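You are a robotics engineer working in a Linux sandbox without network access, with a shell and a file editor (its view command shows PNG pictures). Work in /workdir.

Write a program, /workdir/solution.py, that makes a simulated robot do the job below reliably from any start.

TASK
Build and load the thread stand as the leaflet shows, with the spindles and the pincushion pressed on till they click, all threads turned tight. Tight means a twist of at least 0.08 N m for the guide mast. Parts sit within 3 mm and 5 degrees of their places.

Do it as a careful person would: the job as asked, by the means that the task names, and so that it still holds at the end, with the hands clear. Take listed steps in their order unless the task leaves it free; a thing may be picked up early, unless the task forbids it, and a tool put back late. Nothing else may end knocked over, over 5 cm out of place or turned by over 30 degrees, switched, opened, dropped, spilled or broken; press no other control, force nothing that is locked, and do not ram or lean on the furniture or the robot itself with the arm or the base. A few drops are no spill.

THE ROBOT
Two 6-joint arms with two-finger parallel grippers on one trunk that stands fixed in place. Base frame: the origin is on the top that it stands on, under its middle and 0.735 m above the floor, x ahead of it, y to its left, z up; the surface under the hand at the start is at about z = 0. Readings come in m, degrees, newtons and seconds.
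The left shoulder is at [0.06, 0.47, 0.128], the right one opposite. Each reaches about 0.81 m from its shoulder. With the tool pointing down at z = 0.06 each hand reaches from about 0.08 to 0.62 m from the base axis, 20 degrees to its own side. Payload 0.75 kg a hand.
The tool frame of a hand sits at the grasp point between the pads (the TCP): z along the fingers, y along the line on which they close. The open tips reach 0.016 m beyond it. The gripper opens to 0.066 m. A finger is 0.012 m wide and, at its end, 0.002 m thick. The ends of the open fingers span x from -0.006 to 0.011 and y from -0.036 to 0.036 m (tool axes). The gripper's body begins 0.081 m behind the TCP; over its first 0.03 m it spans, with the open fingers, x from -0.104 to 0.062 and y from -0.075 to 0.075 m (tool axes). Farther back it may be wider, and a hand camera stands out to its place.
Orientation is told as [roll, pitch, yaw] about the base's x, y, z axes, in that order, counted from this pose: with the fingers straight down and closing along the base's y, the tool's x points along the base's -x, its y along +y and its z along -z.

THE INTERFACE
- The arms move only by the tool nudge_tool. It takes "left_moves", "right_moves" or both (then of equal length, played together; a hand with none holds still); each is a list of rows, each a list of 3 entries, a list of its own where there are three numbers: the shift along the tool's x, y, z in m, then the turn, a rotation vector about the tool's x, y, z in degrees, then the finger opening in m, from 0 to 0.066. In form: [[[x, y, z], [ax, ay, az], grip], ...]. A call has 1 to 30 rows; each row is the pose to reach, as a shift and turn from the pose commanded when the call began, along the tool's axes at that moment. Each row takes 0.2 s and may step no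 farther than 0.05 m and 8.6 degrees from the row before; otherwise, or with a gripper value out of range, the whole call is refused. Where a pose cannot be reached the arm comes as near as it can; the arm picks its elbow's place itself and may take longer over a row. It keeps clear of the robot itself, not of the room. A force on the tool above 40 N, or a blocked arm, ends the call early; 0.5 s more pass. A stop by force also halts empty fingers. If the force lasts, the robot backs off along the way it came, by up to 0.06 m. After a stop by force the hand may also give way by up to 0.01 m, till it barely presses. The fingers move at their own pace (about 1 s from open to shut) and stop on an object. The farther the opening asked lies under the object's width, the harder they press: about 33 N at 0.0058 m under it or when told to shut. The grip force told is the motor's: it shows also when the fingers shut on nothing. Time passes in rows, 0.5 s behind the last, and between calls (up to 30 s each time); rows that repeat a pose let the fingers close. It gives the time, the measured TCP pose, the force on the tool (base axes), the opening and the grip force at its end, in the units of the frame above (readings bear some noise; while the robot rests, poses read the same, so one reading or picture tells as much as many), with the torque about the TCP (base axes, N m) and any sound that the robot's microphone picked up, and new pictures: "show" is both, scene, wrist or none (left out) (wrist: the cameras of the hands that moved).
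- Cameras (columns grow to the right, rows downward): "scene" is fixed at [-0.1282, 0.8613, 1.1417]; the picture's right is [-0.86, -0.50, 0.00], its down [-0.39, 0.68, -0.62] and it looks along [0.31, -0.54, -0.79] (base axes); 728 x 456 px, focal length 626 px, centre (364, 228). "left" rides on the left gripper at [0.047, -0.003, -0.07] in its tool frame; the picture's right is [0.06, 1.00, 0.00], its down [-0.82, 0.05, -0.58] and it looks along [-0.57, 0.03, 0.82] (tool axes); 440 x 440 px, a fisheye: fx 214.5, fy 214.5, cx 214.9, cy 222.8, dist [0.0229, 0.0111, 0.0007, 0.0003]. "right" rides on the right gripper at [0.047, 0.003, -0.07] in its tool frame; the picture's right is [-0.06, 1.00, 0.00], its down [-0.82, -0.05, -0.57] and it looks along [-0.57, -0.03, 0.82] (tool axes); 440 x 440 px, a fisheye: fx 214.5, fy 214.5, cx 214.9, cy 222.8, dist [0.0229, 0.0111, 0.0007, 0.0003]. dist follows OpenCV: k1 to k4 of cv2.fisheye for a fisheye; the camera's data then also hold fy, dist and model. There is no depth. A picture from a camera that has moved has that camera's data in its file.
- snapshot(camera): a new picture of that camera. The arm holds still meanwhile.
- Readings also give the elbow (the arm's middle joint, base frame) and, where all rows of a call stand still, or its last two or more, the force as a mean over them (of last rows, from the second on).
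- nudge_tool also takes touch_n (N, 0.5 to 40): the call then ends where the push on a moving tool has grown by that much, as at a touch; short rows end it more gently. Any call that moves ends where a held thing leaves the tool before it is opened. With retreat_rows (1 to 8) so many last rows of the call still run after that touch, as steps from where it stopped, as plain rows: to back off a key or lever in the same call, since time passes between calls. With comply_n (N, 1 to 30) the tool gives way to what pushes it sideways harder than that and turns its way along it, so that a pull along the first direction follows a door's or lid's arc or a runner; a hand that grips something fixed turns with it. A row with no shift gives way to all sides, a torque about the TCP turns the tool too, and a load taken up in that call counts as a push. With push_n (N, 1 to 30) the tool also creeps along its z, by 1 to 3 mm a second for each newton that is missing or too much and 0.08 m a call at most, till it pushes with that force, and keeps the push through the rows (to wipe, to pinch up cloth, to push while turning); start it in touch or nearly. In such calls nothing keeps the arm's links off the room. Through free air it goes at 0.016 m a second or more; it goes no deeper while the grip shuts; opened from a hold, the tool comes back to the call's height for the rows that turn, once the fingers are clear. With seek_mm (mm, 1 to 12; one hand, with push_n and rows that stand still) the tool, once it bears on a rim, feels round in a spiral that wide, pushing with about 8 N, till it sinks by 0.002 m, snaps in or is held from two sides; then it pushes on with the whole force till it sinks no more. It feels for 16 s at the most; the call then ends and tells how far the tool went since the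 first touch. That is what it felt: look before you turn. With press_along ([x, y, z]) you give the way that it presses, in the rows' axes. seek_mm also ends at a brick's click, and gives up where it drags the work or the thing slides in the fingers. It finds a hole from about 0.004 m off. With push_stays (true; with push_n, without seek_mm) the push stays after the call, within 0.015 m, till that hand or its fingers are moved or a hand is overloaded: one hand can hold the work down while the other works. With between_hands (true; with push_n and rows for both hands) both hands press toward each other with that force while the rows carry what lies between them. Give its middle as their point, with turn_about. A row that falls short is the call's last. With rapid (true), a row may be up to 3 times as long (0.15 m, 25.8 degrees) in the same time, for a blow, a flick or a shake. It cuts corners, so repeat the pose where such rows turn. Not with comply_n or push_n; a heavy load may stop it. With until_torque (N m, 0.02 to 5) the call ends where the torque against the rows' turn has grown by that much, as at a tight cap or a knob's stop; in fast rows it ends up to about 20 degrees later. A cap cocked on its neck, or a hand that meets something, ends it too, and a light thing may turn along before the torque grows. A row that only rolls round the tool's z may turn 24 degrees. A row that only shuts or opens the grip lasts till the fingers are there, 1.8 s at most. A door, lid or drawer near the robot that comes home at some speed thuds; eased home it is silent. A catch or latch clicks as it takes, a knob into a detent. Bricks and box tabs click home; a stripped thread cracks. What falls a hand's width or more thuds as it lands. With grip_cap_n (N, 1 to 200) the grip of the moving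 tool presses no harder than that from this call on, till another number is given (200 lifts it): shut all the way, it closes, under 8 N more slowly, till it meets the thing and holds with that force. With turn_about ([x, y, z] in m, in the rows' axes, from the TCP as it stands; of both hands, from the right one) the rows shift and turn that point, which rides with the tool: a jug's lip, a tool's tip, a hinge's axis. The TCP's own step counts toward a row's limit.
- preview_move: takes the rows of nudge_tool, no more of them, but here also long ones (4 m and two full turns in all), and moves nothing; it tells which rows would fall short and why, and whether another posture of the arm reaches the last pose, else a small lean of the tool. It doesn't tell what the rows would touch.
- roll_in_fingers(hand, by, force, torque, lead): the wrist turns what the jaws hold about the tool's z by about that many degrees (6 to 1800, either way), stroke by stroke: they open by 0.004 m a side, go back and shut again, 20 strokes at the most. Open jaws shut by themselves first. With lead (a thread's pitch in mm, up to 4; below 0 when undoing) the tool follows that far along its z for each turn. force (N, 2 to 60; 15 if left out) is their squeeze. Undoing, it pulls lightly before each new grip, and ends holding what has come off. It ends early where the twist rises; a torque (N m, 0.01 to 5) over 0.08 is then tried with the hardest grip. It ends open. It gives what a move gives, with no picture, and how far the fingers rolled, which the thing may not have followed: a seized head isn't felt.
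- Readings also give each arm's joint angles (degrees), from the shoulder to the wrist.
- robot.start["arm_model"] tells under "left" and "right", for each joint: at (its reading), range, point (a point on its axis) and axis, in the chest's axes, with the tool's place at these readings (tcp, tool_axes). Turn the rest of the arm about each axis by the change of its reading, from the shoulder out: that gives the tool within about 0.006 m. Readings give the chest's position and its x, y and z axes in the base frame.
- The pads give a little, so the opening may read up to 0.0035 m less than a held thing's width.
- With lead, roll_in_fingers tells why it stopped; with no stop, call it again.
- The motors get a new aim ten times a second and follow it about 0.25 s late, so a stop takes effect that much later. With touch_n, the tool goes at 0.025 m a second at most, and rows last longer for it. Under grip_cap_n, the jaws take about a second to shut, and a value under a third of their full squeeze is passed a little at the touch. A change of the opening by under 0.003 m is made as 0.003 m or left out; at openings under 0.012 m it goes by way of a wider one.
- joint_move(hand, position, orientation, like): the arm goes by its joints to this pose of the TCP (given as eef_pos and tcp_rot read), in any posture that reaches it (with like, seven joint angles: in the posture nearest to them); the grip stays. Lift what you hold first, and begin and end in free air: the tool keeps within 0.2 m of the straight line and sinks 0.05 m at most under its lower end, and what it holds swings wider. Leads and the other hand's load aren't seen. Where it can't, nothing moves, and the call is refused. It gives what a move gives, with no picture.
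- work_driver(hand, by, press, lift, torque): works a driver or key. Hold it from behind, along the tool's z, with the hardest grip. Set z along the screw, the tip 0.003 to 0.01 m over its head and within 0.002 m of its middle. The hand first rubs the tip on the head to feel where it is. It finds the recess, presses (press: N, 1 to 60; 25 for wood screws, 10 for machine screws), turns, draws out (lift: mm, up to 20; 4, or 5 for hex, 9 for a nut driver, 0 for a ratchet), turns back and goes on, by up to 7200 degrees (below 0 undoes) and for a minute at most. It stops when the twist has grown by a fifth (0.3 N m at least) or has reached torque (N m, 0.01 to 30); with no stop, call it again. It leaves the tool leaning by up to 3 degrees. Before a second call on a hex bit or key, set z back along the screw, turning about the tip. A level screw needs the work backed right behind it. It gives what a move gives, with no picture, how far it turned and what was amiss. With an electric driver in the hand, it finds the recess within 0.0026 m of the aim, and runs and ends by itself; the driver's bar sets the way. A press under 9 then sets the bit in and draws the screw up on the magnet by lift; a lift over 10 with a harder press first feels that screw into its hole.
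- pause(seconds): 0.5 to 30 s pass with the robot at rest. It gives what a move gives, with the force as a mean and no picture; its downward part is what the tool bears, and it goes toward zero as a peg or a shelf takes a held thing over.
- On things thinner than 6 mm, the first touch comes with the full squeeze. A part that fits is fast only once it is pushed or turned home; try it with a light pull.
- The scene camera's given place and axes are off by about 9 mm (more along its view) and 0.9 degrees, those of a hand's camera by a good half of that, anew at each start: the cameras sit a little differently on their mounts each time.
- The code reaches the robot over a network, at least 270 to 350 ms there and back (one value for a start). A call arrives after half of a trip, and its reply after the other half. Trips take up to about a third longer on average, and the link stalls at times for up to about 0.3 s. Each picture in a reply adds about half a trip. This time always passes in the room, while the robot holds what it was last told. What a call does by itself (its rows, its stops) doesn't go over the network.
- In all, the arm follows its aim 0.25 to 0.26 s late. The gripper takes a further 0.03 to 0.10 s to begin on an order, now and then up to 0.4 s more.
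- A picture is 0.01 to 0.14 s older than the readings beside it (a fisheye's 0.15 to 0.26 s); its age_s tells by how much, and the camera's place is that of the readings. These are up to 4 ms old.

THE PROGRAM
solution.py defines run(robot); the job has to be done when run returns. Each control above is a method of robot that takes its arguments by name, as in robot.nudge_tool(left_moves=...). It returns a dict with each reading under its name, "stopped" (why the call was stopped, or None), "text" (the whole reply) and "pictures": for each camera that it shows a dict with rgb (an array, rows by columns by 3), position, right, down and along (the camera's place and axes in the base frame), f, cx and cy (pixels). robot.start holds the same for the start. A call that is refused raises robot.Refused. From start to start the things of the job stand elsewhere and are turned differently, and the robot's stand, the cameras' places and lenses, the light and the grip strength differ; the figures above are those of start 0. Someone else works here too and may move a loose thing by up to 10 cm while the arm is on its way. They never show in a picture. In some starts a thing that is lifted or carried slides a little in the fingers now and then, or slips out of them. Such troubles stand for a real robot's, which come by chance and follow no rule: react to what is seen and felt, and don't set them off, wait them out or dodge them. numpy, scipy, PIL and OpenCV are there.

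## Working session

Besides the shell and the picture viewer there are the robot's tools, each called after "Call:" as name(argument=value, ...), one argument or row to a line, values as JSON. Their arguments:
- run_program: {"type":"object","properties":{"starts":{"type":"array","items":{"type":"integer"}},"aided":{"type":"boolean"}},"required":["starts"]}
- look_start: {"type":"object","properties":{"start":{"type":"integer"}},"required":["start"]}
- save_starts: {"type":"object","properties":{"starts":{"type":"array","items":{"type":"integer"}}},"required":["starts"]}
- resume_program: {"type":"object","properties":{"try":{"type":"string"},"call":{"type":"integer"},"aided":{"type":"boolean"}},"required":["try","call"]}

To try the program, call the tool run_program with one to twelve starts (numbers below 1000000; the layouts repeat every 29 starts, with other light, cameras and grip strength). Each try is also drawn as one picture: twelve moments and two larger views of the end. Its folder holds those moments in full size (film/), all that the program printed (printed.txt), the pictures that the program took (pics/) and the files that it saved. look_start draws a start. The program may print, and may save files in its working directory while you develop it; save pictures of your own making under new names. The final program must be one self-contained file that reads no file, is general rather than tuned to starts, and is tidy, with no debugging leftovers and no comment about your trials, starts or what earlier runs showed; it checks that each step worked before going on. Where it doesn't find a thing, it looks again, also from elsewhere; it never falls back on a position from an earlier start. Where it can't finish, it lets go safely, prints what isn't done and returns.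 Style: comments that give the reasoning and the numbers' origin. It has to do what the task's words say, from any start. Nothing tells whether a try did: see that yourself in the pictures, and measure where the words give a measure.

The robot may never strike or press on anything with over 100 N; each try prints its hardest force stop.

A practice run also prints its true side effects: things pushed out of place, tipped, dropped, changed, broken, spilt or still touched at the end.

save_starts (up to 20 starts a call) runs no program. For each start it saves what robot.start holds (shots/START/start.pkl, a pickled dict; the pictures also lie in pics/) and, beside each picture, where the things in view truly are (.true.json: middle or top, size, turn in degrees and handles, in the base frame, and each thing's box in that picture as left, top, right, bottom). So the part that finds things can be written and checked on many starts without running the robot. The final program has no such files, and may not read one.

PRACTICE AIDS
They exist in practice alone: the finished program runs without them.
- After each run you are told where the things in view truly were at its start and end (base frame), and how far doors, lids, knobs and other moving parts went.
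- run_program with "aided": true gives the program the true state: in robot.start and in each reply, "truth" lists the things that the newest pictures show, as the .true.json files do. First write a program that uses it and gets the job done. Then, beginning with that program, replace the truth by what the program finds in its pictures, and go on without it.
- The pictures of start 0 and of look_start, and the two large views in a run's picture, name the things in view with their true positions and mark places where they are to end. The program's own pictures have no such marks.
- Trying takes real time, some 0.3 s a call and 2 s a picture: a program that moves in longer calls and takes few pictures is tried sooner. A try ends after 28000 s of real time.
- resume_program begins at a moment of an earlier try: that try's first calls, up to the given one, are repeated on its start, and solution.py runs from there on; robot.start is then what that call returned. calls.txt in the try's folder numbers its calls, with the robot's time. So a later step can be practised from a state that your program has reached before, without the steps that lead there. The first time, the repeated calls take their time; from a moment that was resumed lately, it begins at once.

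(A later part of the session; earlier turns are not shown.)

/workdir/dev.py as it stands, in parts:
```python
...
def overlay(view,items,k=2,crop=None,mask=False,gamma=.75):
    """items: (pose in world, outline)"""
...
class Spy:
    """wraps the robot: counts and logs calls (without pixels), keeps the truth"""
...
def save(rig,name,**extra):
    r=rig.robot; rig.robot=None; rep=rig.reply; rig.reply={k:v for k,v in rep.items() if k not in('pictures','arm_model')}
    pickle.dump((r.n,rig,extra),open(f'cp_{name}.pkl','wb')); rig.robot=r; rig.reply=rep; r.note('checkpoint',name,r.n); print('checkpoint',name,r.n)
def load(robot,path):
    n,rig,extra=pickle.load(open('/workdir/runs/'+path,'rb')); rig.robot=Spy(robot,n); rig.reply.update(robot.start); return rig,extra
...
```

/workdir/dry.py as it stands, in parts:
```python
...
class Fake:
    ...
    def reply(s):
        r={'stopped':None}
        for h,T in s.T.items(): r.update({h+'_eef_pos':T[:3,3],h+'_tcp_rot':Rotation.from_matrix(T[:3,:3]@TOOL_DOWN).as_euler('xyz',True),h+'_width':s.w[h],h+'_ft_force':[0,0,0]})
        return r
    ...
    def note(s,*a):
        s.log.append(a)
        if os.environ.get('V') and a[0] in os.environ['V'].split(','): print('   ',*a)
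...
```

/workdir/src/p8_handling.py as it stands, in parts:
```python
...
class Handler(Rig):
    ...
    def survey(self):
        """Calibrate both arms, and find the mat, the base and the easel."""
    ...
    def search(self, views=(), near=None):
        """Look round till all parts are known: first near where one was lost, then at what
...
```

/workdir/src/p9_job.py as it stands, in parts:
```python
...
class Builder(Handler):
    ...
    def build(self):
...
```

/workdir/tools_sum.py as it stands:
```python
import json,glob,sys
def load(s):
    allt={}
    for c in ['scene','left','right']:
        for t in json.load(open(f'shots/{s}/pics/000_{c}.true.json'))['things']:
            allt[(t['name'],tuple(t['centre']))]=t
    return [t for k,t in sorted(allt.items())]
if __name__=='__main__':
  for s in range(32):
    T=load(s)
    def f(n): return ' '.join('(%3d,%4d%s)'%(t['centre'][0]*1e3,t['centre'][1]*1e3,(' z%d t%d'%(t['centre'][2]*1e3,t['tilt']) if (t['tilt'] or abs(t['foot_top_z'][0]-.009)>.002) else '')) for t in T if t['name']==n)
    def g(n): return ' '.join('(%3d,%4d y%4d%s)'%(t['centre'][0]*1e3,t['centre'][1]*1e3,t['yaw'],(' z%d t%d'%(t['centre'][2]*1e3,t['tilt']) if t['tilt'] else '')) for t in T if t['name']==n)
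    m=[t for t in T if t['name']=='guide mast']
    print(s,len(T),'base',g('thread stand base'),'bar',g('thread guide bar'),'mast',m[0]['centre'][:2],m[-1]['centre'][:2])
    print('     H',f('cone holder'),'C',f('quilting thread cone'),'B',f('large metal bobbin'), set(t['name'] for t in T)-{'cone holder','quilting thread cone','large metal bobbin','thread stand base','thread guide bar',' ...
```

```bash
cd /workdir && cat src/p9_job.py dev.py dry.py dryall.sh
```

```text
# ----------------------------------------------------------------------------
# The job, in the leaflet's order.
# ----------------------------------------------------------------------------
# place: where the part's foot ends on the plate; entry: how far over that it first meets what
# it goes on; dip: how much deeper it is then pushed, to feel if it slides on; catch: how far
# off it may be for that, from the bores' clearance and the chamfers.
Step = namedtuple("Step", "kind place entry dip catch")
SPINDLE_DEPTH, SPINDLE_HEIGHT, MAST_SHOULDER = 0.010, 0.080, 0.136
STEPS = ([Step(MAST, stud, 0.009, 0.005, 0.0009) for stud in STUDS]
         + [Step(CUSHION, PEG, 0.009, 0.005, 0.0009)]
         + [Step(SPINDLE, hole - SPINDLE_DEPTH * UP, SPINDLE_DEPTH, 0.006, 0.0009) for hole in HOLES]
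         + [Step(HOLDER, hole, SPINDLE_HEIGHT, 0.009, 0.0012) for hole in HOLES]
         + [Step(cone, hole + 0.003 * UP, SPINDLE_HEIGHT - 0.003, 0.012, 0.004) for cone, hole in zip(CONES, HOLES)]
         + [Step(bobbin, pin, 0.016, 0.007, 0.0009) for bobbin, pin in zip(BOBBINS, PINS)]
         + [Step(BAR, np.mean(STUDS, 0) + MAST_SHOULDER * UP, 0.013, 0.012, 0.0012)])
ATTEMPTS, PECKS = 8, 10
TIGHT = 0.15  # N m; the task asks for 0.08, and the reading is good to some hundredths
THREAD_PITCH = 1.0  # mm; the studs are M6


class Builder(Handler):
    def __init__(self, robot):
        super().__init__(robot)
        self.done = {}  # the number of each finished step, and its part

    def goal(self, step):
        return Goal(self.scene.plate.pose @ pose(step.place), step.entry + 0.035, FINE_SPAN)

    # The base.

    def sight_plate(self, arm):
        """A view that shows the base where it is taken to be; raise if it has gone."""
        view = self.see(arm)
        if not view.shows_plate:
            self.calibration.doubt("plate", 0.008, 0.05)
            if not self.learn(view):
                self.plate_lost = True
                raise Trouble("the base is no longer where it was")
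        return view

    plate_lost = False

    def seek_plate(self):
        views = []
        for offset in ((0, 0.08), (0, -0.08), (0.1, 0), (0, 0.2), (0, -0.2), (-0.1, 0)):
            view = self.see_point(self.scene.plate.middle + [*offset, 0], views)
            views += [view] * (view is not None)
            if len(views) >= 3:
                with contextlib.suppress(Trouble):
                    self.find_plate(views)
                    self.plate_lost = False
                    return
        raise Trouble("the base isn't found")

    def arrange_plate(self):
        """Slide the base, with the way cleared first, till the left hand reaches both studs."""
        for _ in range(12):
            if awkwardness(self.scene, self.scene.plate.pose) < 1:
                return
            slide = best_slide(self.scene)
            self.note("slide to", slide.path[-1][:2, 3] / MM, yaw_of(slide.path[-1]) / DEG, [t.kind.name for t in slide.blockers], awkwardness(self.scene, slide.path[-1]))
            for thing in slide.blockers:
                self.set_aside(thing, "left", [Thing(PLATE, where) for where in slide.path])
            self.slide(slide)
        raise Trouble("the base doesn't stay where it is slid to")

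    def slide(self, slide):
        plate = self.scene.plate
        for hand, (width, hold) in slide.grips.items():
            arm = self.use(hand) if hand == "left" else self.arms[hand]
            arm.grip = width + PICK_GAP
            self.travel(arm, shifted(plate.pose @ hold, 0.06 * UP))
            for height, step in ((0.018, 0.009), (0.0, 0.004)):
                self.sight_plate(arm)
                self.move(arm, shifted(plate.pose @ hold, height * UP), step)
            self.note("handle", hand, arm.miss(plate.pose @ hold) / MM)
        for hand, (width, _) in slide.grips.items():
            self.arms[hand].set_grip(0)
        held = all(self.arms[hand].width > 0.4 * width for hand, (width, _) in slide.grips.items())
        if held:
            start, end = plate.pose, slide.path[-1]
            count = 2 + int(norm(end[:3, 3] - start[:3, 3]) / 0.006 + abs(wrap(yaw_of(end) - yaw_of(start))) / (2.5 * DEG))
            holds = {hand: inverse(start) @ arm.tool for hand, arm in self.arms.items()}
            self.follow({hand: [where @ hold for where in plate_path(start, end, count)[1:] + [end]] for hand, hold in holds.items()})
            # The two hands tell where the base has got to.
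            before, after = (np.array([apply(where, PAD) for where in tools])[:, :2]
                             for tools in (holds.values(), [arm.tool for arm in self.arms.values()]))
            yaw = np.angle(complex(*(after[0] - after[1])) / complex(*(before[0] - before[1])))
            self.calibration.doubt("plate", 0.005, 0.05, (*(after.mean(0) - about_z(yaw)[:2, :2] @ before.mean(0)), yaw))
            self.scene.update()
        for hand, (width, _) in slide.grips.items():
            self.let_go(self.arms[hand], width + PICK_GAP, 0.06)
        for arm in self.arms.values():
            self.sight_plate(arm)
        self.note("slid", plate.pose[:2, 3] / MM, yaw_of(plate.pose) / DEG, held)

    # Mounting a part.

    def fetch(self, step):
        """Take a part for this step in a hold in which it can be mounted; one that no hand can
        take so is first set down upright, or handed on by way of the table."""
        for hops in range(5):
            things, goal = self.scene.loose(step.kind), self.goal(step)
            if not things:
                raise Trouble(f"no {step.kind.name} is found")
            move = min((best_move(self.scene, thing, [goal]) for thing in things), key=lambda move: move.cost)
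            ideal, hand = min((cost + place_station(self.scene, hand, things[0], hold, goal)[0], hand)
                              for hand in SIDE for cost, hold in holds_of(step.kind, range(-40, 41, 10)))
            self.note("fetch", step.kind.name, move.hand, "%.1f/%.1f" % (move.cost, ideal))
            if move.cost < ideal + 3 + 3 * hops:
                return self.pick(move)
            if not np.isfinite(ideal):
                break
            self.set_aside(min(things, key=lambda thing: thing.tilt), hand)
        raise Trouble(f"no hand can bring the {step.kind.name} to its place")

    def thread_on(self, arm, step, tool):
        """Lower the load onto its stud, hole or pin. The pictures place it within a millimetre or
        so; each peck that meets a rim rules out the errors for which it would have gone in."""
        kind, rng = step.kind, np.random.default_rng(0)
        errors = rng.standard_normal((1500, 3)) * [0.0007, 0.0007, 0 if kind.round else 0.25 * DEG]
        errors[::5] *= 2.8
        errors[0], weights = 0, np.ones(len(errors))

        def chance(aim):
            ends = [aim - errors + [0, 1, 0] * (x * (aim - errors)[:, 2:]) for x in ((0,) if kind.round else (-0.11, 0.11))]
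            return np.prod([np.exp(-(np.hypot(*end[:, :2].T) / step.catch) ** 4) for end in ends], 0)

        def aimed(aim, height):
            where = self.goal(step).where @ flat_pose(*aim, height)
            return turned_like(kind, where, inverse(arm.load.in_hand), tool)

        def offset():
            where = inverse(self.goal(step).where) @ arm.tool @ arm.load.in_hand
            return np.r_[where[:2, 3], wrap(2 * yaw_of(where)) / 2 * (not kind.round)], where[2, 3]

        aim = errors[0]
        for peck in range(PECKS):
            self.move(arm, aimed(aim, step.entry + 0.02), 0.005)
            self.sight_load(arm, self.sight_plate(arm))
            for height in (0.011, 0.003):
                self.move(arm, aimed(aim, step.entry + height), 0.004)
            before = offset()[0]
            self.check(arm, arm.follow(between(arm.tool, aimed(aim, step.entry - step.dip), 0.002)))
            reached, height = offset()
            self.note("peck", kind.name, "aim", aim * [1e3, 1e3, 57], "before", before * [1e3, 1e3, 57], "at", reached * [1e3, 1e3, 57], "sunk %.1f" % ((step.entry - height) / MM))
            if height < step.entry - step.dip * (0.5 if kind.round else 0.7):
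                return aimed(reached, 0.0)
            self.check(arm, arm.follow(between(aimed(aim, step.entry - step.dip), aimed(aim, step.entry + 0.008), 0.005), touching=True))
            weights *= 1 - 0.85 * chance(reached)
            aim = max(errors[:300], key=lambda aim: chance(aim) @ weights)
        raise Trouble(f"the {kind.name} doesn't go on")

    def screw(self, arm):
        """Turn the mast till it is tight; a second try then has to stop at once."""
        tight = 0
        for _ in range(8):
            reply = self.call("roll_in_fingers", hand=arm.hand, by=360 if tight else 900, lead=THREAD_PITCH, torque=TIGHT)
            self.note("screw", reply.get("fingers rolled"), reply["stopped"])
            arm.sent, arm.grip = None, OPEN
            stopped = reply["stopped"] or ""
            tight = tight + 1 if "twist" in stopped else 0
            if tight == 2:
                return
            if stopped and not tight:
                break
        raise Trouble("the mast doesn't get tight")

    def clicked(self):
        return any("snap" in sound or "click" in sound for sound in self.sounds)

    def press(self, arm, forces):
        """Push straight down ever harder till it clicks, or till the hand sinks with no click."""
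        top = arm.tool[2, 3]
        for force in forces:
            if self.clicked() or arm.tool[2, 3] < top - 0.008:
                break
            reply = arm.hold_still(5, push_n=force, press_along=list(-arm.tool[2, :3]))
            self.note("press", force, "%.1f" % ((top - arm.tool[2, 3]) / MM), self.sounds, reply["stopped"])

    def press_on_top(self, arm, thing):
        """Press with the shut fingertips, as a part that needs more than their friction slides in them."""
        top = pose(apply(thing.pose, 2 * thing.kind.middle))
        tools = [tool for lean in (0, 15, -15) for tool in spun(thing.kind, top) @ holding(0, lean * DEG, np.array([0.003, 0, 0.016]))]
        cost, index = best_station(self.scene, arm.hand, tools, 0.0, 0.04, self.scene.without(thing), limit=FINE_SPAN)
        if np.isfinite(cost):
            self.travel(arm, shifted(tools[index], 0.04 * UP))
            arm.set_grip(0)
            for height in (0.015, 0.007, -0.002):
                self.move(arm, shifted(tools[index], height * UP), 0.004)
            self.press(arm, (10, 16, 22, 28, 34))
            arm.relax()
            self.move(arm, shifted(arm.tool, 0.04 * UP), 0.008)

    def seated(self, thing, views):
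        """Whether the views show a part in its seat."""
        near = views_of(thing.middle, views, self.scene.without(thing))
        where, merit = fit_pose(thing.kind, near, thing.pose, 0.0007, 0.002, 0.7 * DEG, 0 if thing.kind.round else 0.3 * DEG)
        self.note("seated", thing.kind.name, (where[:3, 3] - thing.pose[:3, 3]) / MM, "%.2f" % merit)
        if DEBUG and near: DEBUG("picture", near[0], where, thing.kind)
        return merit > 0.4 and norm(where[:3, 3] - thing.pose[:3, 3]) < 0.003

    def mount(self, step):
        arm = next((arm for arm in self.arms.values() if arm.load), None) or self.fetch(step)
        thing, kind = arm.load, step.kind
        self.sounds.clear()
        tool = self.thread_on(arm, step, self.carry(arm, self.goal(step)))
        if kind is not MAST:
            self.move(arm, shifted(tool, -0.002 * UP), 0.005)
        self.note("down", kind.name, arm.miss(tool) / MM, arm.force, self.sounds)
        if kind in (CUSHION, SPINDLE):
            self.press(arm, (6, 10, 15, 20, 26))
        thing.carrier, thing.seat = self.scene.plate, pose(step.place)
        if kind is MAST:
            arm.relax()
            arm.load = None
            self.scene.things.append(thing)
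            self.screw(arm)
            self.calibration.doubt("plate", 0.004, 0.03)
            self.move(arm, shifted(arm.tool, 0.055 * UP), 0.008)
        else:
            self.let_go(arm, kind.width + RELEASE_GAP, 0.06)
            self.calibration.doubt("plate", 0.001, 0.005)
        self.scene.update()
        views = [self.sight_plate(arm)]
        if kind in (CUSHION, SPINDLE) and not self.clicked():
            self.press_on_top(arm, thing)
        self.seated(thing, views)
        return thing

    def recover(self):
        for arm in self.arms.values():
            if arm.load is None and arm.tool[2, 3] < 0.1:
                self.let_go(arm, max(arm.width, 0.02), 0.05)
        if self.plate_lost:
            self.seek_plate()
        near = min((arm.tool[:3, 3] for arm in self.arms.values()), key=lambda point: point[2])
        self.search(near=near)

    def build(self):
        for number, step in enumerate(STEPS):
            for attempt in range(ATTEMPTS):
                if number in self.done:
                    break
                try:
                    if attempt:
                        self.recover()
                    if step.kind is MAST:
                        self.arrange_plate()
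                    self.done[number] = self.mount(step)
                    if DEBUG: DEBUG("step", self, number)
                except Trouble as trouble:
                    print(f"{step.kind.name}: {trouble}")
                    self.note("TROUBLE", trouble)
                    if DEBUG: DEBUG("trouble", self, number)
            if number not in self.done:
                raise Trouble(f"the {step.kind.name} isn't mounted")
        for arm in self.arms.values():
            self.rest(arm)
"""development helpers: load the parts, draw fits"""
import glob,sys,pickle,time,os
os.environ['OMP_NUM_THREADS']='1'; os.environ['OPENBLAS_NUM_THREADS']='1'
for _f in sorted(glob.glob('/workdir/src/p*.py')): exec(compile(open(_f).read(),_f,'exec'),globals())
np.set_printoptions(precision=2,suppress=True,linewidth=200)
def overlay(view,items,k=2,crop=None,mask=False,gamma=.75):
    """items: (pose in world, outline)"""
    im=cv2.resize(view.rgb,None,fx=k,fy=k,interpolation=cv2.INTER_CUBIC); im=np.uint8(255*(im/255)**gamma)
    if mask: m=cv2.resize(view.free,None,fx=k,fy=k,interpolation=cv2.INTER_NEAREST)==0; im[m,2]=np.minimum(im[m,2],215)+40
    for M,outline in items:
        C=inverse(view.camera)@M; E=outline(inverse(C)[:3,3]); uv=view.project(apply(C,E[:,:3])); ok=view.shows(uv)
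        if not ok.any(): continue
        st,_=edge_profiles(view,C,outline,2); d,h=nearest_edges(st,2)
        for q,g in zip(uv[ok],(h>EDGE_FLOOR)&(abs(d)<1)):
            cv2.circle(im,tuple(np.int32((q+.5)*k*16-8)),14,(0,255,0) if g else (255,0,0),-1,cv2.LINE_AA,4)
    if crop is not None: x,y,w=[int(c*k) for c in crop]; im=cv2.getRectSubPix(im,(2*w,2*w),(x,y))
    return im
def sheet(ims,cols,out='/workdir/v/m.png'):
    h=max(i.shape[0] for i in ims); w=max(i.shape[1] for i in ims)
    ims=[cv2.copyMakeBorder(np.ascontiguousarray(i),0,h-i.shape[0],0,w-i.shape[1],0) for i in ims]
    while len(ims)%cols: ims.append(np.zeros_like(ims[0]))
    cv2.imwrite(out,np.vstack([np.hstack(ims[i:i+cols]) for i in range(0,len(ims),cols)])[:,:,::-1])

# ---------------- harness
import copy,json
class Spy:
    """wraps the robot: counts and logs calls (without pixels), keeps the truth"""
    def __init__(s,robot,n=0,verbose=True):
        s.r=robot; s.start=robot.start; s.n=n; s.Refused=robot.Refused; s.truth={}; s.verbose=verbose
        s.f=open('log.pkl','wb'); s.t=open('trace.txt','w'); s.rec('start',{},robot.start)
    def rec(s,name,k,r):
        q=dict(r); q.pop('arm_model',None)
        q['pictures']={c:dict(p,rgb=cv2.imencode('.png',p['rgb'])[1]) for c,p in (r.get('pictures') or {}).items()}
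        pickle.dump((s.n,name,k,q),s.f); s.f.flush()
        txt=' '.join(l for l in r.get('text','').split('\n') if not l.startswith(('left_','right_','chest','t:','left joints allow','right joints allow','stops so far','hardest press')))
        kk={a:(len(b) if a.endswith('moves') else b) for a,b in k.items()}
        h='left' if 'left_moves' in k or k.get('hand')=='left' else 'right'
        rd='' if 't' not in r else 't%.1f %s %s F%s T%s w%.1f f%.0f'%(r['t'],np.array(r[h+'_eef_pos'])*1e3,r[h+'_tcp_rot'],r[h+'_ft_force'],r[h+'_wrist_torque'],r[h+'_width']*1e3,r[h+'_finger_force'])
        print(s.n,name,kk,rd,'STOP:'+r['stopped'] if r.get('stopped') else '',txt if name!='snapshot' else '',file=s.t,flush=True)
    def note(s,*a): print('  #',*a,file=s.t,flush=True)
    def __getattr__(s,name):
        f=getattr(s.r,name)
        def g(**k):
            r=f(**k); s.n+=1; s.rec(name,k,r); return r
        return g
def read_log(folder):
    f=open(folder+'/log.pkl','rb'); L=[]
    while True:
        try: n,name,k,r=pickle.load(f)
        except EOFError: return L
        for p in r['pictures'].values(): p['rgb']=cv2.imdecode(p['rgb'],1)
        L.append((n,name,k,r))
def save(rig,name,**extra):
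    r=rig.robot; rig.robot=None; rep=rig.reply; rig.reply={k:v for k,v in rep.items() if k not in('pictures','arm_model')}
    pickle.dump((r.n,rig,extra),open(f'cp_{name}.pkl','wb')); rig.robot=r; rig.reply=rep; r.note('checkpoint',name,r.n); print('checkpoint',name,r.n)
def load(robot,path):
    n,rig,extra=pickle.load(open('/workdir/runs/'+path,'rb')); rig.robot=Spy(robot,n); rig.reply.update(robot.start); return rig,extra
def start_no(): return int(os.getcwd().split('start')[-1])
def truth0(s):
    allt={}
    for c in ['scene','left','right']:
        for t in json.load(open(f'/workdir/shots/{s%29}/pics/000_{c}.true.json'))['things']: allt[(t['name'],tuple(t['centre']))]=t
    return [t for k,t in sorted(allt.items())]
def side_view(v,origin,xdir,ydir,xr,yr,k=6,grid=10,gamma=.7):
    """rectify onto a plane: ranges in mm, k px/mm, y up"""
    xs=np.arange(xr[0],xr[1],1/k); ys=np.arange(yr[1],yr[0],-1/k); X,Y=np.meshgrid(xs,ys)
    uv=v.pixels(np.array(origin)+MM*(X[...,None]*np.array(xdir)+Y[...,None]*np.array(ydir))).astype(np.float32)
    im=cv2.remap(v.rgb,uv[...,0],uv[...,1],cv2.INTER_CUBIC); im=np.uint8(255*(im/255)**gamma); o=im.copy()
    for x in range(int(np.ceil(xr[0]/grid))*grid,xr[1],grid): c=int((x-xr[0])*k); cv2.line(o,(c,0),(c,9999),(0,255,255),1); cv2.putText(im,str(x),(c+2,12),0,.35,(255,255,0))
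    for y in range(int(np.ceil(yr[0]/grid))*grid,yr[1],grid): c=int((yr[1]-y)*k); cv2.line(o,(0,c),(9999,c),(0,255,255),1); cv2.putText(im,str(y),(0,c-2),0,.35,(255,255,0))
    return cv2.addWeighted(im,.8,o,.2,0)
def survey_log(s,run='020'):
    L=read_log(f'/workdir/runs/{run}_start{s}'); cal=Calibration(L[0][3]); V=[]; rep=dict(L[0][3])
    for n,name,k,r in L[1:]:
        rep.update(r)
        if name=='snapshot' and k['camera']!='scene': h=k['camera']; v=View(h,r['pictures'][h],rep[h+'_width'],cal.mount[h]); cal.locate(v); V.append(v)
    return cal,V
SURVEYS=(0,1,2,6,7,11,13,16,22,24,26,28)
from dev import *
import dev
dev.PLAY=np.zeros(6); Arm.command=lambda s,j,sl:forward(s.hand,j)
F=pickle.load(open('/workdir/found.pkl','rb'))
class Fake:
    def __init__(s,n):
        s.start=pickle.load(open(f'/workdir/shots/{n}/start.pkl','rb')); s.T={h:posture(h,*REST) for h in SIDE}; s.w={h:.066 for h in SIDE}; s.rows=0; s.calls=0; s.log=[]; s.held={}
        s.start.update(s.reply())
    def reply(s):
        r={'stopped':None}
        for h,T in s.T.items(): r.update({h+'_eef_pos':T[:3,3],h+'_tcp_rot':Rotation.from_matrix(T[:3,:3]@TOOL_DOWN).as_euler('xyz',True),h+'_width':s.w[h],h+'_ft_force':[0,0,0]})
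        return r
    def nudge_tool(s,**k):
        s.calls+=1
        for h in SIDE:
            R=k.get(h+'_moves')
            if R:
                P=[np.eye(4)]+[from_twist(np.r_[r[0],np.array(r[1])*DEG]) for r in R]; s.rows+=len(R)
                for a,b in zip(P,P[1:]):
                    t=to_twist(inverse(a)@b); assert norm(t[:3])<.05 and norm(t[3:])<8.6*DEG,t
                s.T[h]=s.T[h]@P[-1]; s.w[h]=max(R[-1][2],s.held.get(h,.005))
        return dict(s.reply(),heard='snap' if 'push_n' in k else None)
    def roll_in_fingers(s,**k): s.w[k['hand']]=.066; return dict(s.reply(),stopped='twist')
    def note(s,*a):
        s.log.append(a)
        if os.environ.get('V') and a[0] in os.environ['V'].split(','): print('   ',*a)
class Dry(Builder):
    def see(s,arm): return None
    def sight(s,arm,t,v):
        if 90*DEG<t.tilt<120*DEG: t.pose=s.scene.rested(t.kind,t.middle[:2],about_z(np.arctan2(*t.pose[1::-1,2]))@about_y(t.kind.rests[0]))
    def sight_load(s,*a): pass
    def sight_plate(s,*a): pass
    def seated(s,*a): return True
    def pick(s,m): s.robot.held[m.hand]=m.thing.kind.width; return Builder.pick(s,m)
    def let_go(s,arm,*a): s.robot.held.pop(arm.hand,0); return Builder.let_go(s,arm,*a)
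    def recover(s): raise RuntimeError('trouble')
def setup(n):
    b=Dry(Fake(n)); T=truth0(n); sc=b.scene; cal=b.calibration; by=lambda k:[t for t in T if t['name']==k]
    m=np.array([t['centre'] for t in by('guide mast')]); my=.05 if m[:,1].max()>.39 else 0 if m[:,1].max()>.34 else -.05
    cal.doubt('mat',.01,.01,(.38,my,-np.pi/2)); p=by('thread stand base')[0]; cal.doubt('plate',.01,.01,(*p['centre'][:2],p['yaw']*DEG))
    sc.things+=[Thing(EASEL,sc.mat@pose((0,MAT_HALF[1]+.029,-MAT_TOP),turn(-30*DEG*EX))@pose((.02,0,0))),sc.plate]; sc.update()
    def add(k,t):
        H=list(sc.lying(k,t['centre'][:2],t.get('yaw',0)*DEG)); sc.things.append(Thing(k,min(H,key=lambda h:abs(angle_between(h[0][:3,2],UP)/DEG-t['tilt']))[0]))
    for t in by('cone holder'): add(HOLDER,t)
    rng=np.random.default_rng(n)
    for K,name in((CONES,'quilting thread cone'),(BOBBINS,'large metal bobbin')):
        for i,t in zip(rng.permutation(3),by(name)): add(K[i],t)
    add(BAR,by('thread guide bar')[0])
    if n in F: sc.things.append(Thing(CUSHION,dict(F[n])['pincushion']))
    else: add(CUSHION,dict(centre=(.159,.078),tilt=180) if n==18 else dict(centre=(.265,-.2),tilt=0))
    R=Thing(RACK,flat_pose(*m.mean(0)[:2],np.pi/2,MAT_TOP)); sc.things.append(R)
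    for k,x in RACK_SLOTS: t=Thing(k,None); t.carrier,t.seat=R,pose((x,0,RACK_FLOOR)); sc.things.append(t)
    sc.update(); return b
if __name__=='__main__':
  for n in map(int,sys.argv[1:]):
    t0=time.time(); b=setup(n)
    try: b.build(); res='ok'
    except RuntimeError: res='FAIL at %d'%len(b.done)
    L=b.robot.log
    print(n,res,'%.0fs'%(time.time()-t0),'calls',b.robot.calls,'rows',b.robot.rows,'|',*[' %s %.0f %s %.1f;'%(a[1].round(),a[2],[x[:4] for x in a[3]],a[4]) for a in L if a[0]=='slide to'],'aside',' '.join(''.join(w[:2] for w in a[1].split())+a[2][0]+a[5] for a in L if a[0]=='aside'),'| cost',' '.join(a[2][0]+a[3] for a in L if a[0]=='fetch' and a[2]),flush=True)
cd /workdir; A=(); B=(); i=0; for n in "$@"; do if ((i++%2)); then A+=($n); else B+=($n); fi; done
timeout 570 python3 dry.py ${A[@]} > /tmp/d1.txt 2>&1 & timeout 570 python3 dry.py ${B[@]} > /tmp/d2.txt 2>&1; wait
cat /tmp/d1.txt /tmp/d2.txt | sed 's/calls.*rows [0-9]* //; s/[lr][0-2]\.[0-9]\/[0-9.]* \?/./g' | cut -c1-260
```

```bash
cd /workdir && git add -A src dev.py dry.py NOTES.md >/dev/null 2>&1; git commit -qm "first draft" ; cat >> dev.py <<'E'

# ---------------- running the job in practice
import traceback
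def hook(spy):
    def debug(*a):
        if a[0] in('step','trouble'):
            save(a[1],f'{a[0]}{a[2]}_{spy.n}')
        elif a[0]=='picture':
            _,view,M,kind=a; im=overlay(view,[(M,kind.outline)],k=2)
            cv2.imwrite(f'ov_{spy.n:04d}_{kind.name.replace(" ","_")}.jpg',im[:,:,::-1])
        elif a[0]=='learn': spy.note(*a)
    return debug
def main(robot,resume=None,until=None):
    global DEBUG
    t0=time.process_time()
    if resume:
        b,extra=load(robot,resume)
    else: b=Builder(Spy(robot))
    DEBUG=hook(b.robot)
    try:
        if not resume:
            b.search(b.survey()); save(b,f'found_{b.robot.n}')
        if until: del STEPS[until:]
        b.build(); print('DONE')
    except Trouble as t: print('GAVE UP',t)
    except Exception: print(traceback.format_exc()[-900:])
    print('calls',b.robot.n,'cpu %.0f'%(time.process_time()-t0),'t',b.reply['t'])
E
sed -i "s/; r.note('checkpoint',name,r.n); print('checkpoint',name,r.n)/; r.note('checkpoint',name,r.n)/" dev.py
cat > solution.py <<'E'
import sys
sys.path.insert(0,'/workdir')
import dev
def run(robot):
    dev.main(robot)
E
cat t32.py; python3 tools_sum.py | head -32
```

```text
from dry import *
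import dev
r0=dev.route
def r(scene,arm,goal,things):
    try: return r0(scene,arm,goal,things)
    except Trouble:
        body=bulk(max(arm.grip,arm.width),arm.load)
        print(arm.tool,goal,strain(arm.hand,goal),[(t.kind.name,clearance(scene,[arm.tool,goal],body,[t])/MM) for t in things if clearance(scene,[arm.tool,goal],body,[t]).min()<.035])
        for h in(.03,.06,.1): w=within_reach(arm.hand,shifted(goal,h*UP)); print(w[:3,3],clearance(scene,[w],body,things))
        raise
dev.route=r
setup(int(sys.argv[1])).build()
0 16 base (399,  -3 y-179) bar (304, 413 y -76) mast [0.47, 0.24] [0.47, 0.42]
     H (317, 207) (347, 147) (375, 330) C (441,-126) (502,-246) (545,-391 z39 t18) B (320,-332) (360,-210) (369,-124) 
1 16 base (472,  54 y  84) bar (211, 151 y  81) mast [0.47, 0.24] [0.47, 0.42]
     H (389, 351) (395, 454) (560, 402 z21 t24) C (383,-472 z33 t0) (502,-144) (523,-275) B (312,-160) (314,-218) (348,-292) 
2 16 base (381,  24 y 178) bar (250, 283 y -46) mast [0.47, 0.14] [0.47, 0.32]
     H (386, 349) (561, 325 z21 t23) (564, 217 z20 t20) C (469,-494 z39 t20) (510,-392) (515,-210) B (317,-305) (325,-438) (365,-135) 
3 16 base (380,  50 y -90) bar (249, 126 y 105) mast [0.47, 0.24] [0.47, 0.42]
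     H (342, 257) (405, 416) (531, 435) C (451,-470 z33 t0) (497,-316) (511,  86) B (327,-177) (358,-294) (359,-368) 
4 16 base (380,  50 y -90) bar (224, 317 y-137) mast [0.47, 0.24] [0.47, 0.42]
     H (368, 234) (388, 336) (436, 492 z20 t22) C (432,-340) (446,-465 z33 t0) (494, -21) B (321,-111) (347,-378) (348,-218) 
5 16 base (405,  -5 y 178) bar (185, 329 y-158 z12 t4) mast [0.463, 0.413] [0.464, 0.233]
     H (345, 215) (527, 484 z21 t25) (553, 396 z21 t24) C (446,-152) (449,-406 z38 t14) (531,-385) B (324,-162) (331,-275) (342,-360) 
6 16 base (380,  14 y  93) bar (235, 194 y 110) mast [0.47, 0.24] [0.47, 0.42]
     H (311, 371) (363, 489 z21 t25) (378, 397) C (436,-394 z39 t19) (510, -63) (575,-291 z37 t12) B (314,-306) (360,-150) (372,-349) 
7 16 base (383,  -2 y -90) bar (226, 260 y 118) mast [0.474, 0.188] [0.474, 0.368]
     H (358, 170) (398, 271) (541, 319) C (399,-450 z38 t15) (517,-168) (540,-392) B (314,-180) (337,-350) (350,-307) 
8 16 base (380, -50 y -90) bar (212, 276 y 136) mast [0.47, 0.14] [0.47, 0.32]
     H (351, 153) (373, 216) (548, 332) C (428,-495 z39 t17) (505,-133) (546,-329) B (320,-436) (336,-252) (360,-310) 
9 16 base (380, -50 y -90) bar (188, 212 y -64 z11 t6) mast [0.47, 0.14] [0.47, 0.32]
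     H (335, 299) (438, 395 z20 t18) (510, 391 z21 t23) C (477,-280) (523,-192) (534,-508 z37 t11) B (316,-352) (324,-434) (375,-310) 
10 16 base (380,  50 y -90) bar (255, 154 y  78) mast [0.47, 0.24] [0.47, 0.42]
     H (332, 347) (345, 256) (372, 459) C (503,  49) (538,-367) (570,-199 z38 t14) B (311,-337) (316,-128) (377,-372) 
11 16 base (412,  59 y -94) bar (188, 274 y -99 z10 t11) mast [0.47, 0.248] [0.471, 0.428]
     H (329, 255) (338, 392) (536, 296) C (421,-200) (500,-148) (544,-268) B (356,-201) (357,-141) (366,-362) 
12 16 base (379, -20 y-177) bar (186, 271 y -32 z12 t4) mast [0.47, 0.24] [0.47, 0.42]
     H (368, 151) (380, 415) (454, 493 z20 t20) C (457,-409 z33 t0) (476,-149) (541,-230) B (311,-353) (359,-340) (361,-254) 
13 16 base (378,  65 y -90) bar (249, 288 y -75) mast [0.466, 0.435] [0.467, 0.255]
     H (340, 505 z21 t26) (344, 277) (557, 464 z21 t23) C (397,-328) (494,  23) (549,-336) B (316,-292) (339,-191) (360,-255) 
14 16 base (425, -19 y-178) bar (184, 158 y 156 z12 t4) mast [0.465, 0.413] [0.466, 0.233]
     H (346, 189) (355,  92) (389, 467) C (421,-407 z38 t14) (446,-145) (573,-272 z33 t0) B (310,-167) (321,-327) (334,-254) 
15 16 base (380,  50 y -90) bar (147, 117 y  81) mast [0.47, 0.24] [0.47, 0.42]
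     H (375, 330) (388, 493 z20 t21) (547, 297) C (443,-353) (453,-207) (520,  25) B (314,-201) (321,-360) (342,-115) bash: git: command not found
```

Call:
run_program(
  starts=[4,3],
  aided=true,
)

```text
start 4: the program ran to its end; ended at 124 s after 49 calls; force stops 1, the hardest at 41 N; side effects: none; picture: runs/021_start4/film.png
truly, at the start (base frame, m): thread stand base middle [0.38, 0.05, 0.024], turned -90.0 degrees; cone holder middle [0.388, 0.336, 0.024], turned -87.0 degrees; quilting thread cone middle [0.446, -0.465, 0.033], turned 110.0 degrees; large metal bobbin middle [0.347, -0.378, 0.015], turned 7.0 degrees; cone holder middle [0.436, 0.492, 0.02], turned -64.0 degrees; quilting thread cone middle [0.494, -0.021, 0.042], turned -147.0 degrees; large metal bobbin middle [0.321, -0.111, 0.015], turned -1.0 degrees; cone holder middle [0.368, 0.234, 0.024], turned -155.0 degrees; quilting thread cone middle [0.432, -0.34, 0.042], turned 3.0 degrees; large metal bobbin middle [0.348, -0.218, 0.015], turned -172.0 degrees; thread guide bar middle [0.224, 0.317, 0.014], turned -137.0 degrees; steel spindle middle [0.47, 0.375, 0.058], turned 90.0 degrees; steel spindle middle [0.47, 0.33, 0.058], turned 90.0 degrees; steel spindle middle [0.47, 0.285, 0.058], turned 90.0 degrees; guide mast middle [0.47, 0.42, 0.088], turned 90.0 degrees; guide mast middle [0.47, 0.24, 0.088], turned 90.0 degrees
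truly, at the end (base frame, m): thread stand base middle [0.38, 0.05, 0.024], turned -90.0 degrees; cone holder middle [0.388, 0.336, 0.024], turned -87.0 degrees; quilting thread cone middle [0.446, -0.465, 0.033], turned 110.0 degrees; large metal bobbin middle [0.347, -0.378, 0.015], turned 7.0 degrees; cone holder middle [0.436, 0.492, 0.02], turned -64.0 degrees; quilting thread cone middle [0.494, -0.021, 0.042], turned -147.0 degrees; large metal bobbin middle [0.321, -0.111, 0.015], turned -1.0 degrees; cone holder middle [0.368, 0.234, 0.024], turned -155.0 degrees; quilting thread cone middle [0.432, -0.34, 0.042], turned 3.0 degrees; large metal bobbin middle [0.348, -0.218, 0.015], turned -172.0 degrees; thread guide bar middle [0.224, 0.317, 0.014], turned -137.0 degrees; steel spindle middle [0.47, 0.375, 0.058], turned 90.0 degrees; steel spindle middle [0.47, 0.33, 0.058], turned 90.0 degrees; steel spindle middle [0.47, 0.285, 0.058], turned 90.0 degrees; guide mast middle [0.47, 0.42, 0.088], turned 90.0 degrees; guide mast middle [0.47, 0.24, 0.088], turned 90.0 degrees
GAVE UP the right hand was stopped: stopped in row 11 (right hand): the force on the tool passed its limit at 41 N (the readings are from after the stop); the commanded pose is now the measured one
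calls 49 cpu 28 t 124.0

start 3: the program crashed; ended at 126 s after 48 calls; force stops 0; side effects: none; picture: runs/021_start3/film.png
truly, at the start (base frame, m): thread stand base middle [0.38, 0.05, 0.024], turned -90.0 degrees; cone holder middle [0.405, 0.416, 0.024], turned 72.0 degrees; quilting thread cone middle [0.451, -0.47, 0.033], turned 84.0 degrees; large metal bobbin middle [0.327, -0.177, 0.015], turned 62.0 degrees; cone holder middle [0.342, 0.257, 0.024], turned -73.0 degrees; quilting thread cone middle [0.511, 0.086, 0.042], turned 54.0 degrees; large metal bobbin middle [0.358, -0.294, 0.015], turned -152.0 degrees; cone holder middle [0.531, 0.435, 0.024], turned -178.0 degrees; quilting thread cone middle [0.497, -0.316, 0.042], turned 164.0 degrees; large metal bobbin middle [0.359, -0.368, 0.015], turned 177.0 degrees; thread guide bar middle [0.249, 0.126, 0.014], turned 105.0 degrees; steel spindle middle [0.47, 0.375, 0.058], turned 90.0 degrees; steel spindle middle [0.47, 0.33, 0.058], turned 90.0 degrees; steel spindle middle [0.47, 0.285, 0.058], turned 90.0 degrees; guide mast middle [0.47, 0.42, 0.088], turned 90.0 degrees; guide mast middle [0.47, 0.24, 0.088], turned 90.0 degrees
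truly, at the end (base frame, m): thread stand base middle [0.38, 0.05, 0.024], turned -90.0 degrees; cone holder middle [0.405, 0.416, 0.024], turned 72.0 degrees; quilting thread cone middle [0.451, -0.47, 0.033], turned 84.0 degrees; large metal bobbin middle [0.327, -0.177, 0.015], turned 62.0 degrees; cone holder middle [0.342, 0.257, 0.024], turned -73.0 degrees; quilting thread cone middle [0.511, 0.086, 0.042], turned 54.0 degrees; large metal bobbin middle [0.358, -0.294, 0.015], turned -152.0 degrees; cone holder middle [0.531, 0.435, 0.024], turned -178.0 degrees; quilting thread cone middle [0.497, -0.316, 0.042], turned 164.0 degrees; large metal bobbin middle [0.359, -0.368, 0.015], turned 177.0 degrees; thread guide bar middle [0.249, 0.126, 0.014], turned 105.0 degrees; steel spindle middle [0.47, 0.375, 0.058], turned 90.0 degrees; steel spindle middle [0.47, 0.33, 0.058], turned 90.0 degrees; steel spindle middle [0.47, 0.285, 0.058], turned 90.0 degrees; guide mast middle [0.47, 0.42, 0.088], turned 90.0 degrees; guide mast middle [0.47, 0.24, 0.088], turned 90.0 degrees
Traceback (most recent call last):
  File "/workdir/dev.py", line 100, in main
    b.search(b.survey()); save(b,f'found_{b.robot.n}')
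                          ~~~~^^^^^^^^^^^^^^^^^^^^^^^^
  File "/workdir/dev.py", line 55, in save
    pickle.dump((r.n,rig,extra),open(f'cp_{name}.pkl','wb')); rig.robot=r; rig.reply=rep; r.note('checkpoint',name,r.n)
    ~~~~~~~~~~~^^^^^^^^^^^^^^^^^^^^^^^^^^^^^^^^^^^^^^^^^^^^^
AttributeError: Can't get local object 'block.<locals>.<lambda>'

Traceback (most recent call last):
  File "solution.py", line 5, in run
    dev.main(robot)
    ~~~~~~~~^^^^^^^
  File "/workdir/dev.py", line 105, in main
    print('calls',b.robot.n,'cpu %.0f'%(time.process_time()-t0),'t',b.reply['t'])
                  ^^^^^^^^^
AttributeError: 'NoneType' object has no attribute 'n'
```

```bash
cd /workdir && cat >> dev.py <<'E'
import copyreg
def kind_by_name(n): return next(k for k in [*PARTS,PLATE,EASEL,POST,HAND] if k.name==n)
copyreg.pickle(Kind,lambda k:(kind_by_name,(k.name,)))
E
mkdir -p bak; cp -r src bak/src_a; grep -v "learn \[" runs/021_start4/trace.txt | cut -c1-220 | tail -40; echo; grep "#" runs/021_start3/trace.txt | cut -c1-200
```

```text
40 snapshot {'camera': 'right'}   
41 nudge_tool {'right_moves': 13} t70.5 [ 338.3 -359.1  255.7] [-0.7, 0.8, 0.7] F[-5.1, -0.9, -3.3] T[-0.08, 0.05, 0.02] w65.9 f0  
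  # learn ('mat', 'plate') [ 67. 204.] [ 71 222] 2.6
  # learn ('mat', 'plate') [ 63. 149.] [ 67 162] 1.6
  # learn ('mat', 'plate') [ 89. 173.] [ 94 177] 1.6
  # learn ('mat', 'plate') [ 47. 205.] [ 52 219] 2.1
  # learn ('mat', 'plate') [ 56. 136.] [ 59 137] 1.2
  # learn ('mat', 'plate') [41. 33.] [47 33] 1.3
  # learn ('mat', 'plate') [ 49. 153.] [ 56 157] 1.9
  # learn ('mat', 'plate') [ 45. 202.] [ 53 209] 2.4
  # learn ('mat', 'plate') [ 73. 164.] [ 79 169] 1.4
  # learn ('mat', 'plate') [110. 161.] [125 167] 1.5
  # learn ('mat', 'plate') [ 33. 215.] [ 39 220] 1.7
  # learn ('mat', 'plate') [44. 87.] [50 93] 1.7
  # learn ('mat', 'plate') [30.  0.] [33  0] 1.6
  # learn ('mat', 'plate') [ 47. 133.] [ 55 142] 2.5
  # found rack [459.77 329.79  23.26] tilt 0 merit 0.87
  # found guide bar [216.26 315.08  14.24] tilt 0 merit 0.86
  # found blue cone [ 442.52 -463.3    34.72] tilt 1 merit 0.73
  # found pink cone [ 427.11 -338.65   45.1 ] tilt 1 merit 0.91
  # found pincushion [ 263.59 -201.83   21.93] tilt 0 merit 0.58
  # found beige cone [487.34 -21.46  45.56] tilt 0 merit 0.89
  # found blue bobbin [ 343.29 -376.76   14.54] tilt 0 merit 0.93
  # found pink bobbin [ 343.58 -218.95   14.52] tilt 0 merit 0.85
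  # found beige bobbin [ 316.78 -113.02   15.19] tilt 0 merit 0.67
  # found cone holder [379.69 335.31  24.71] tilt 0 merit 0.87
  # found cone holder [360.52 233.25  24.21] tilt 0 merit 0.84
  # found cone holder [215.84 647.7   12.56] tilt 133 merit 0.23
42 nudge_tool {'left_moves': 30} t95.3 [565.9 180.9 200.3] [-5.2, 40.2, 115.0] F[1.3, -0.3, 3.4] T[0.17, 0.13, -0.08] w65.9 f0  
43 nudge_tool {'left_moves': 3} t96.7 [567.1 177.7 172.6] [-4.5, 39.9, 115.0] F[0.5, -0.6, 3.5] T[0.13, 0.12, -0.11] w65.9 f0  
44 snapshot {'camera': 'left'}   
  # learn ('mat', 'plate') [22. 99.] [ 78 118] 1.4
  # found cone holder [215.84 647.7   12.56] tilt 133 merit 0.23
45 nudge_tool {'left_moves': 21} t107.2 [550.5 535.4 148.2] [-3.0, 19.7, 136.8] F[0.6, 0.2, 2.8] T[0.03, 0.2, -0.07] w65.9 f0  
46 snapshot {'camera': 'left'}   
  # learn ('mat', 'plate') [25.  0.] [25  0] 3.0
  # found cone holder [ 137.24 -550.05   12.98] tilt 111 merit 0.32
47 nudge_tool {'left_moves': 30} t119.1 [378.  367.6 256.5] [-2.7, -2.8, 14.7] F[6.4, -2.5, 2.5] T[-0.15, -0.18, 0.04] w65.9 f0  
48 nudge_tool {'left_moves': 5} t121.0 [350.5 359.8 262.9] [0.6, -2.0, -2.7] F[6.7, -2.7, 1.8] T[-0.13, -0.18, 0.01] w65.9 f0  
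49 nudge_tool {'right_moves': 15} t124.0 [ 261.7 -511.6  193.2] [1.4, 23.7, -15.9] F[-1.9, 0.3, -1.3] T[-0.01, 0.11, 0.03] w65.9 f0 STOP:stopped in row 11 (right hand): the force on the tool passed its limit at 41 N (the

  # learn ['mat'] [34.] [39] 2.2
  # learn ['mat'] [67.] [76] 1.3
  # learn ['mat'] [97.] [101] 1.8
  # learn ['mat'] [35.] [42] 0.7
  # learn ['mat'] [37.] [40] 1.2
  # learn ['mat'] [38.] [40] 0.8
  # learn ['mat'] [80.] [87] 1.6
  # learn ['mat'] [89.] [96] 2.2
  # learn ['mat'] [85.] [96] 0.7
  # learn ['mat'] [117.] [129] 1.7
  # learn ['mat'] [39.] [45] 1.7
  # learn ['mat'] [49.] [55] 2.4
  # learn ['mat'] [32.] [36] 3.3
  # learn ['mat'] [61.] [78] 1.1
  # learn ('mat', 'plate') [ 23. 213.] [ 24 222] 2.6
  # learn ('mat', 'plate') [ 51. 186.] [ 58 190] 3.1
  # learn ('mat', 'plate') [ 88. 175.] [ 92 182] 2.5
  # learn ('mat', 'plate') [ 33. 173.] [ 40 180] 1.4
  # learn ('mat', 'plate') [ 38. 102.] [ 40 109] 1.9
  # learn ('mat', 'plate') [38.  0.] [40  0] 0.7
  # learn ('mat', 'plate') [ 59. 203.] [ 60 214] 1.2
  # learn ('mat', 'plate') [ 66. 216.] [ 72 222] 3.0
  # learn ('mat', 'plate') [ 66. 167.] [ 73 170] 1.5
  # learn ('mat', 'plate') [105. 133.] [118 134] 1.4
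  # learn ('mat', 'plate') [ 40. 208.] [ 46 220] 1.1
  # learn ('mat', 'plate') [ 50. 104.] [ 55 109] 1.6
  # learn ('mat', 'plate') [32.  0.] [36  0] 2.2
  # learn ('mat', 'plate') [40. 95.] [ 51 105] 2.2
  # found rack [468.37 332.1   22.72] tilt 0 merit 0.88
  # found guide bar [251.87 126.95  14.8 ] tilt 1 merit 0.66
  # found blue cone [ 455.97 -467.01   33.92] tilt 1 merit 0.60
  # found pink cone [ 500.65 -312.2    44.58] tilt 1 merit 0.93
  # found pincushion [ 302.24 -286.2    21.7 ] tilt 0 merit 0.51
  # found beige cone [511.47  88.08  45.77] tilt 0 merit 0.87
  # found blue bobbin [ 330.68 -175.67   14.04] tilt 0 merit 0.93
  # found pink bobbin [ 363.16 -365.     14.77] tilt 0 merit 0.79
  # found beige bobbin [ 361.89 -290.55   16.1 ] tilt 0 merit 0.82
  # found cone holder [404.43 417.25  24.77] tilt 1 merit 0.85
  # found cone holder [342.64 258.71  24.32] tilt 1 merit 0.81
  # found cone holder [468.09 649.75  11.66] tilt 113 merit 0.17
  # learn ('mat', 'plate') [ 5. 81.] [ 22 121] 2.2
  # found cone holder [468.09 649.75  11.66] tilt 113 merit 0.17
  # learn ('mat', 'plate') [22.  0.] [23  0] 3.8
  # found cone holder [529.03 437.48  24.25] tilt 0 merit 0.69
```

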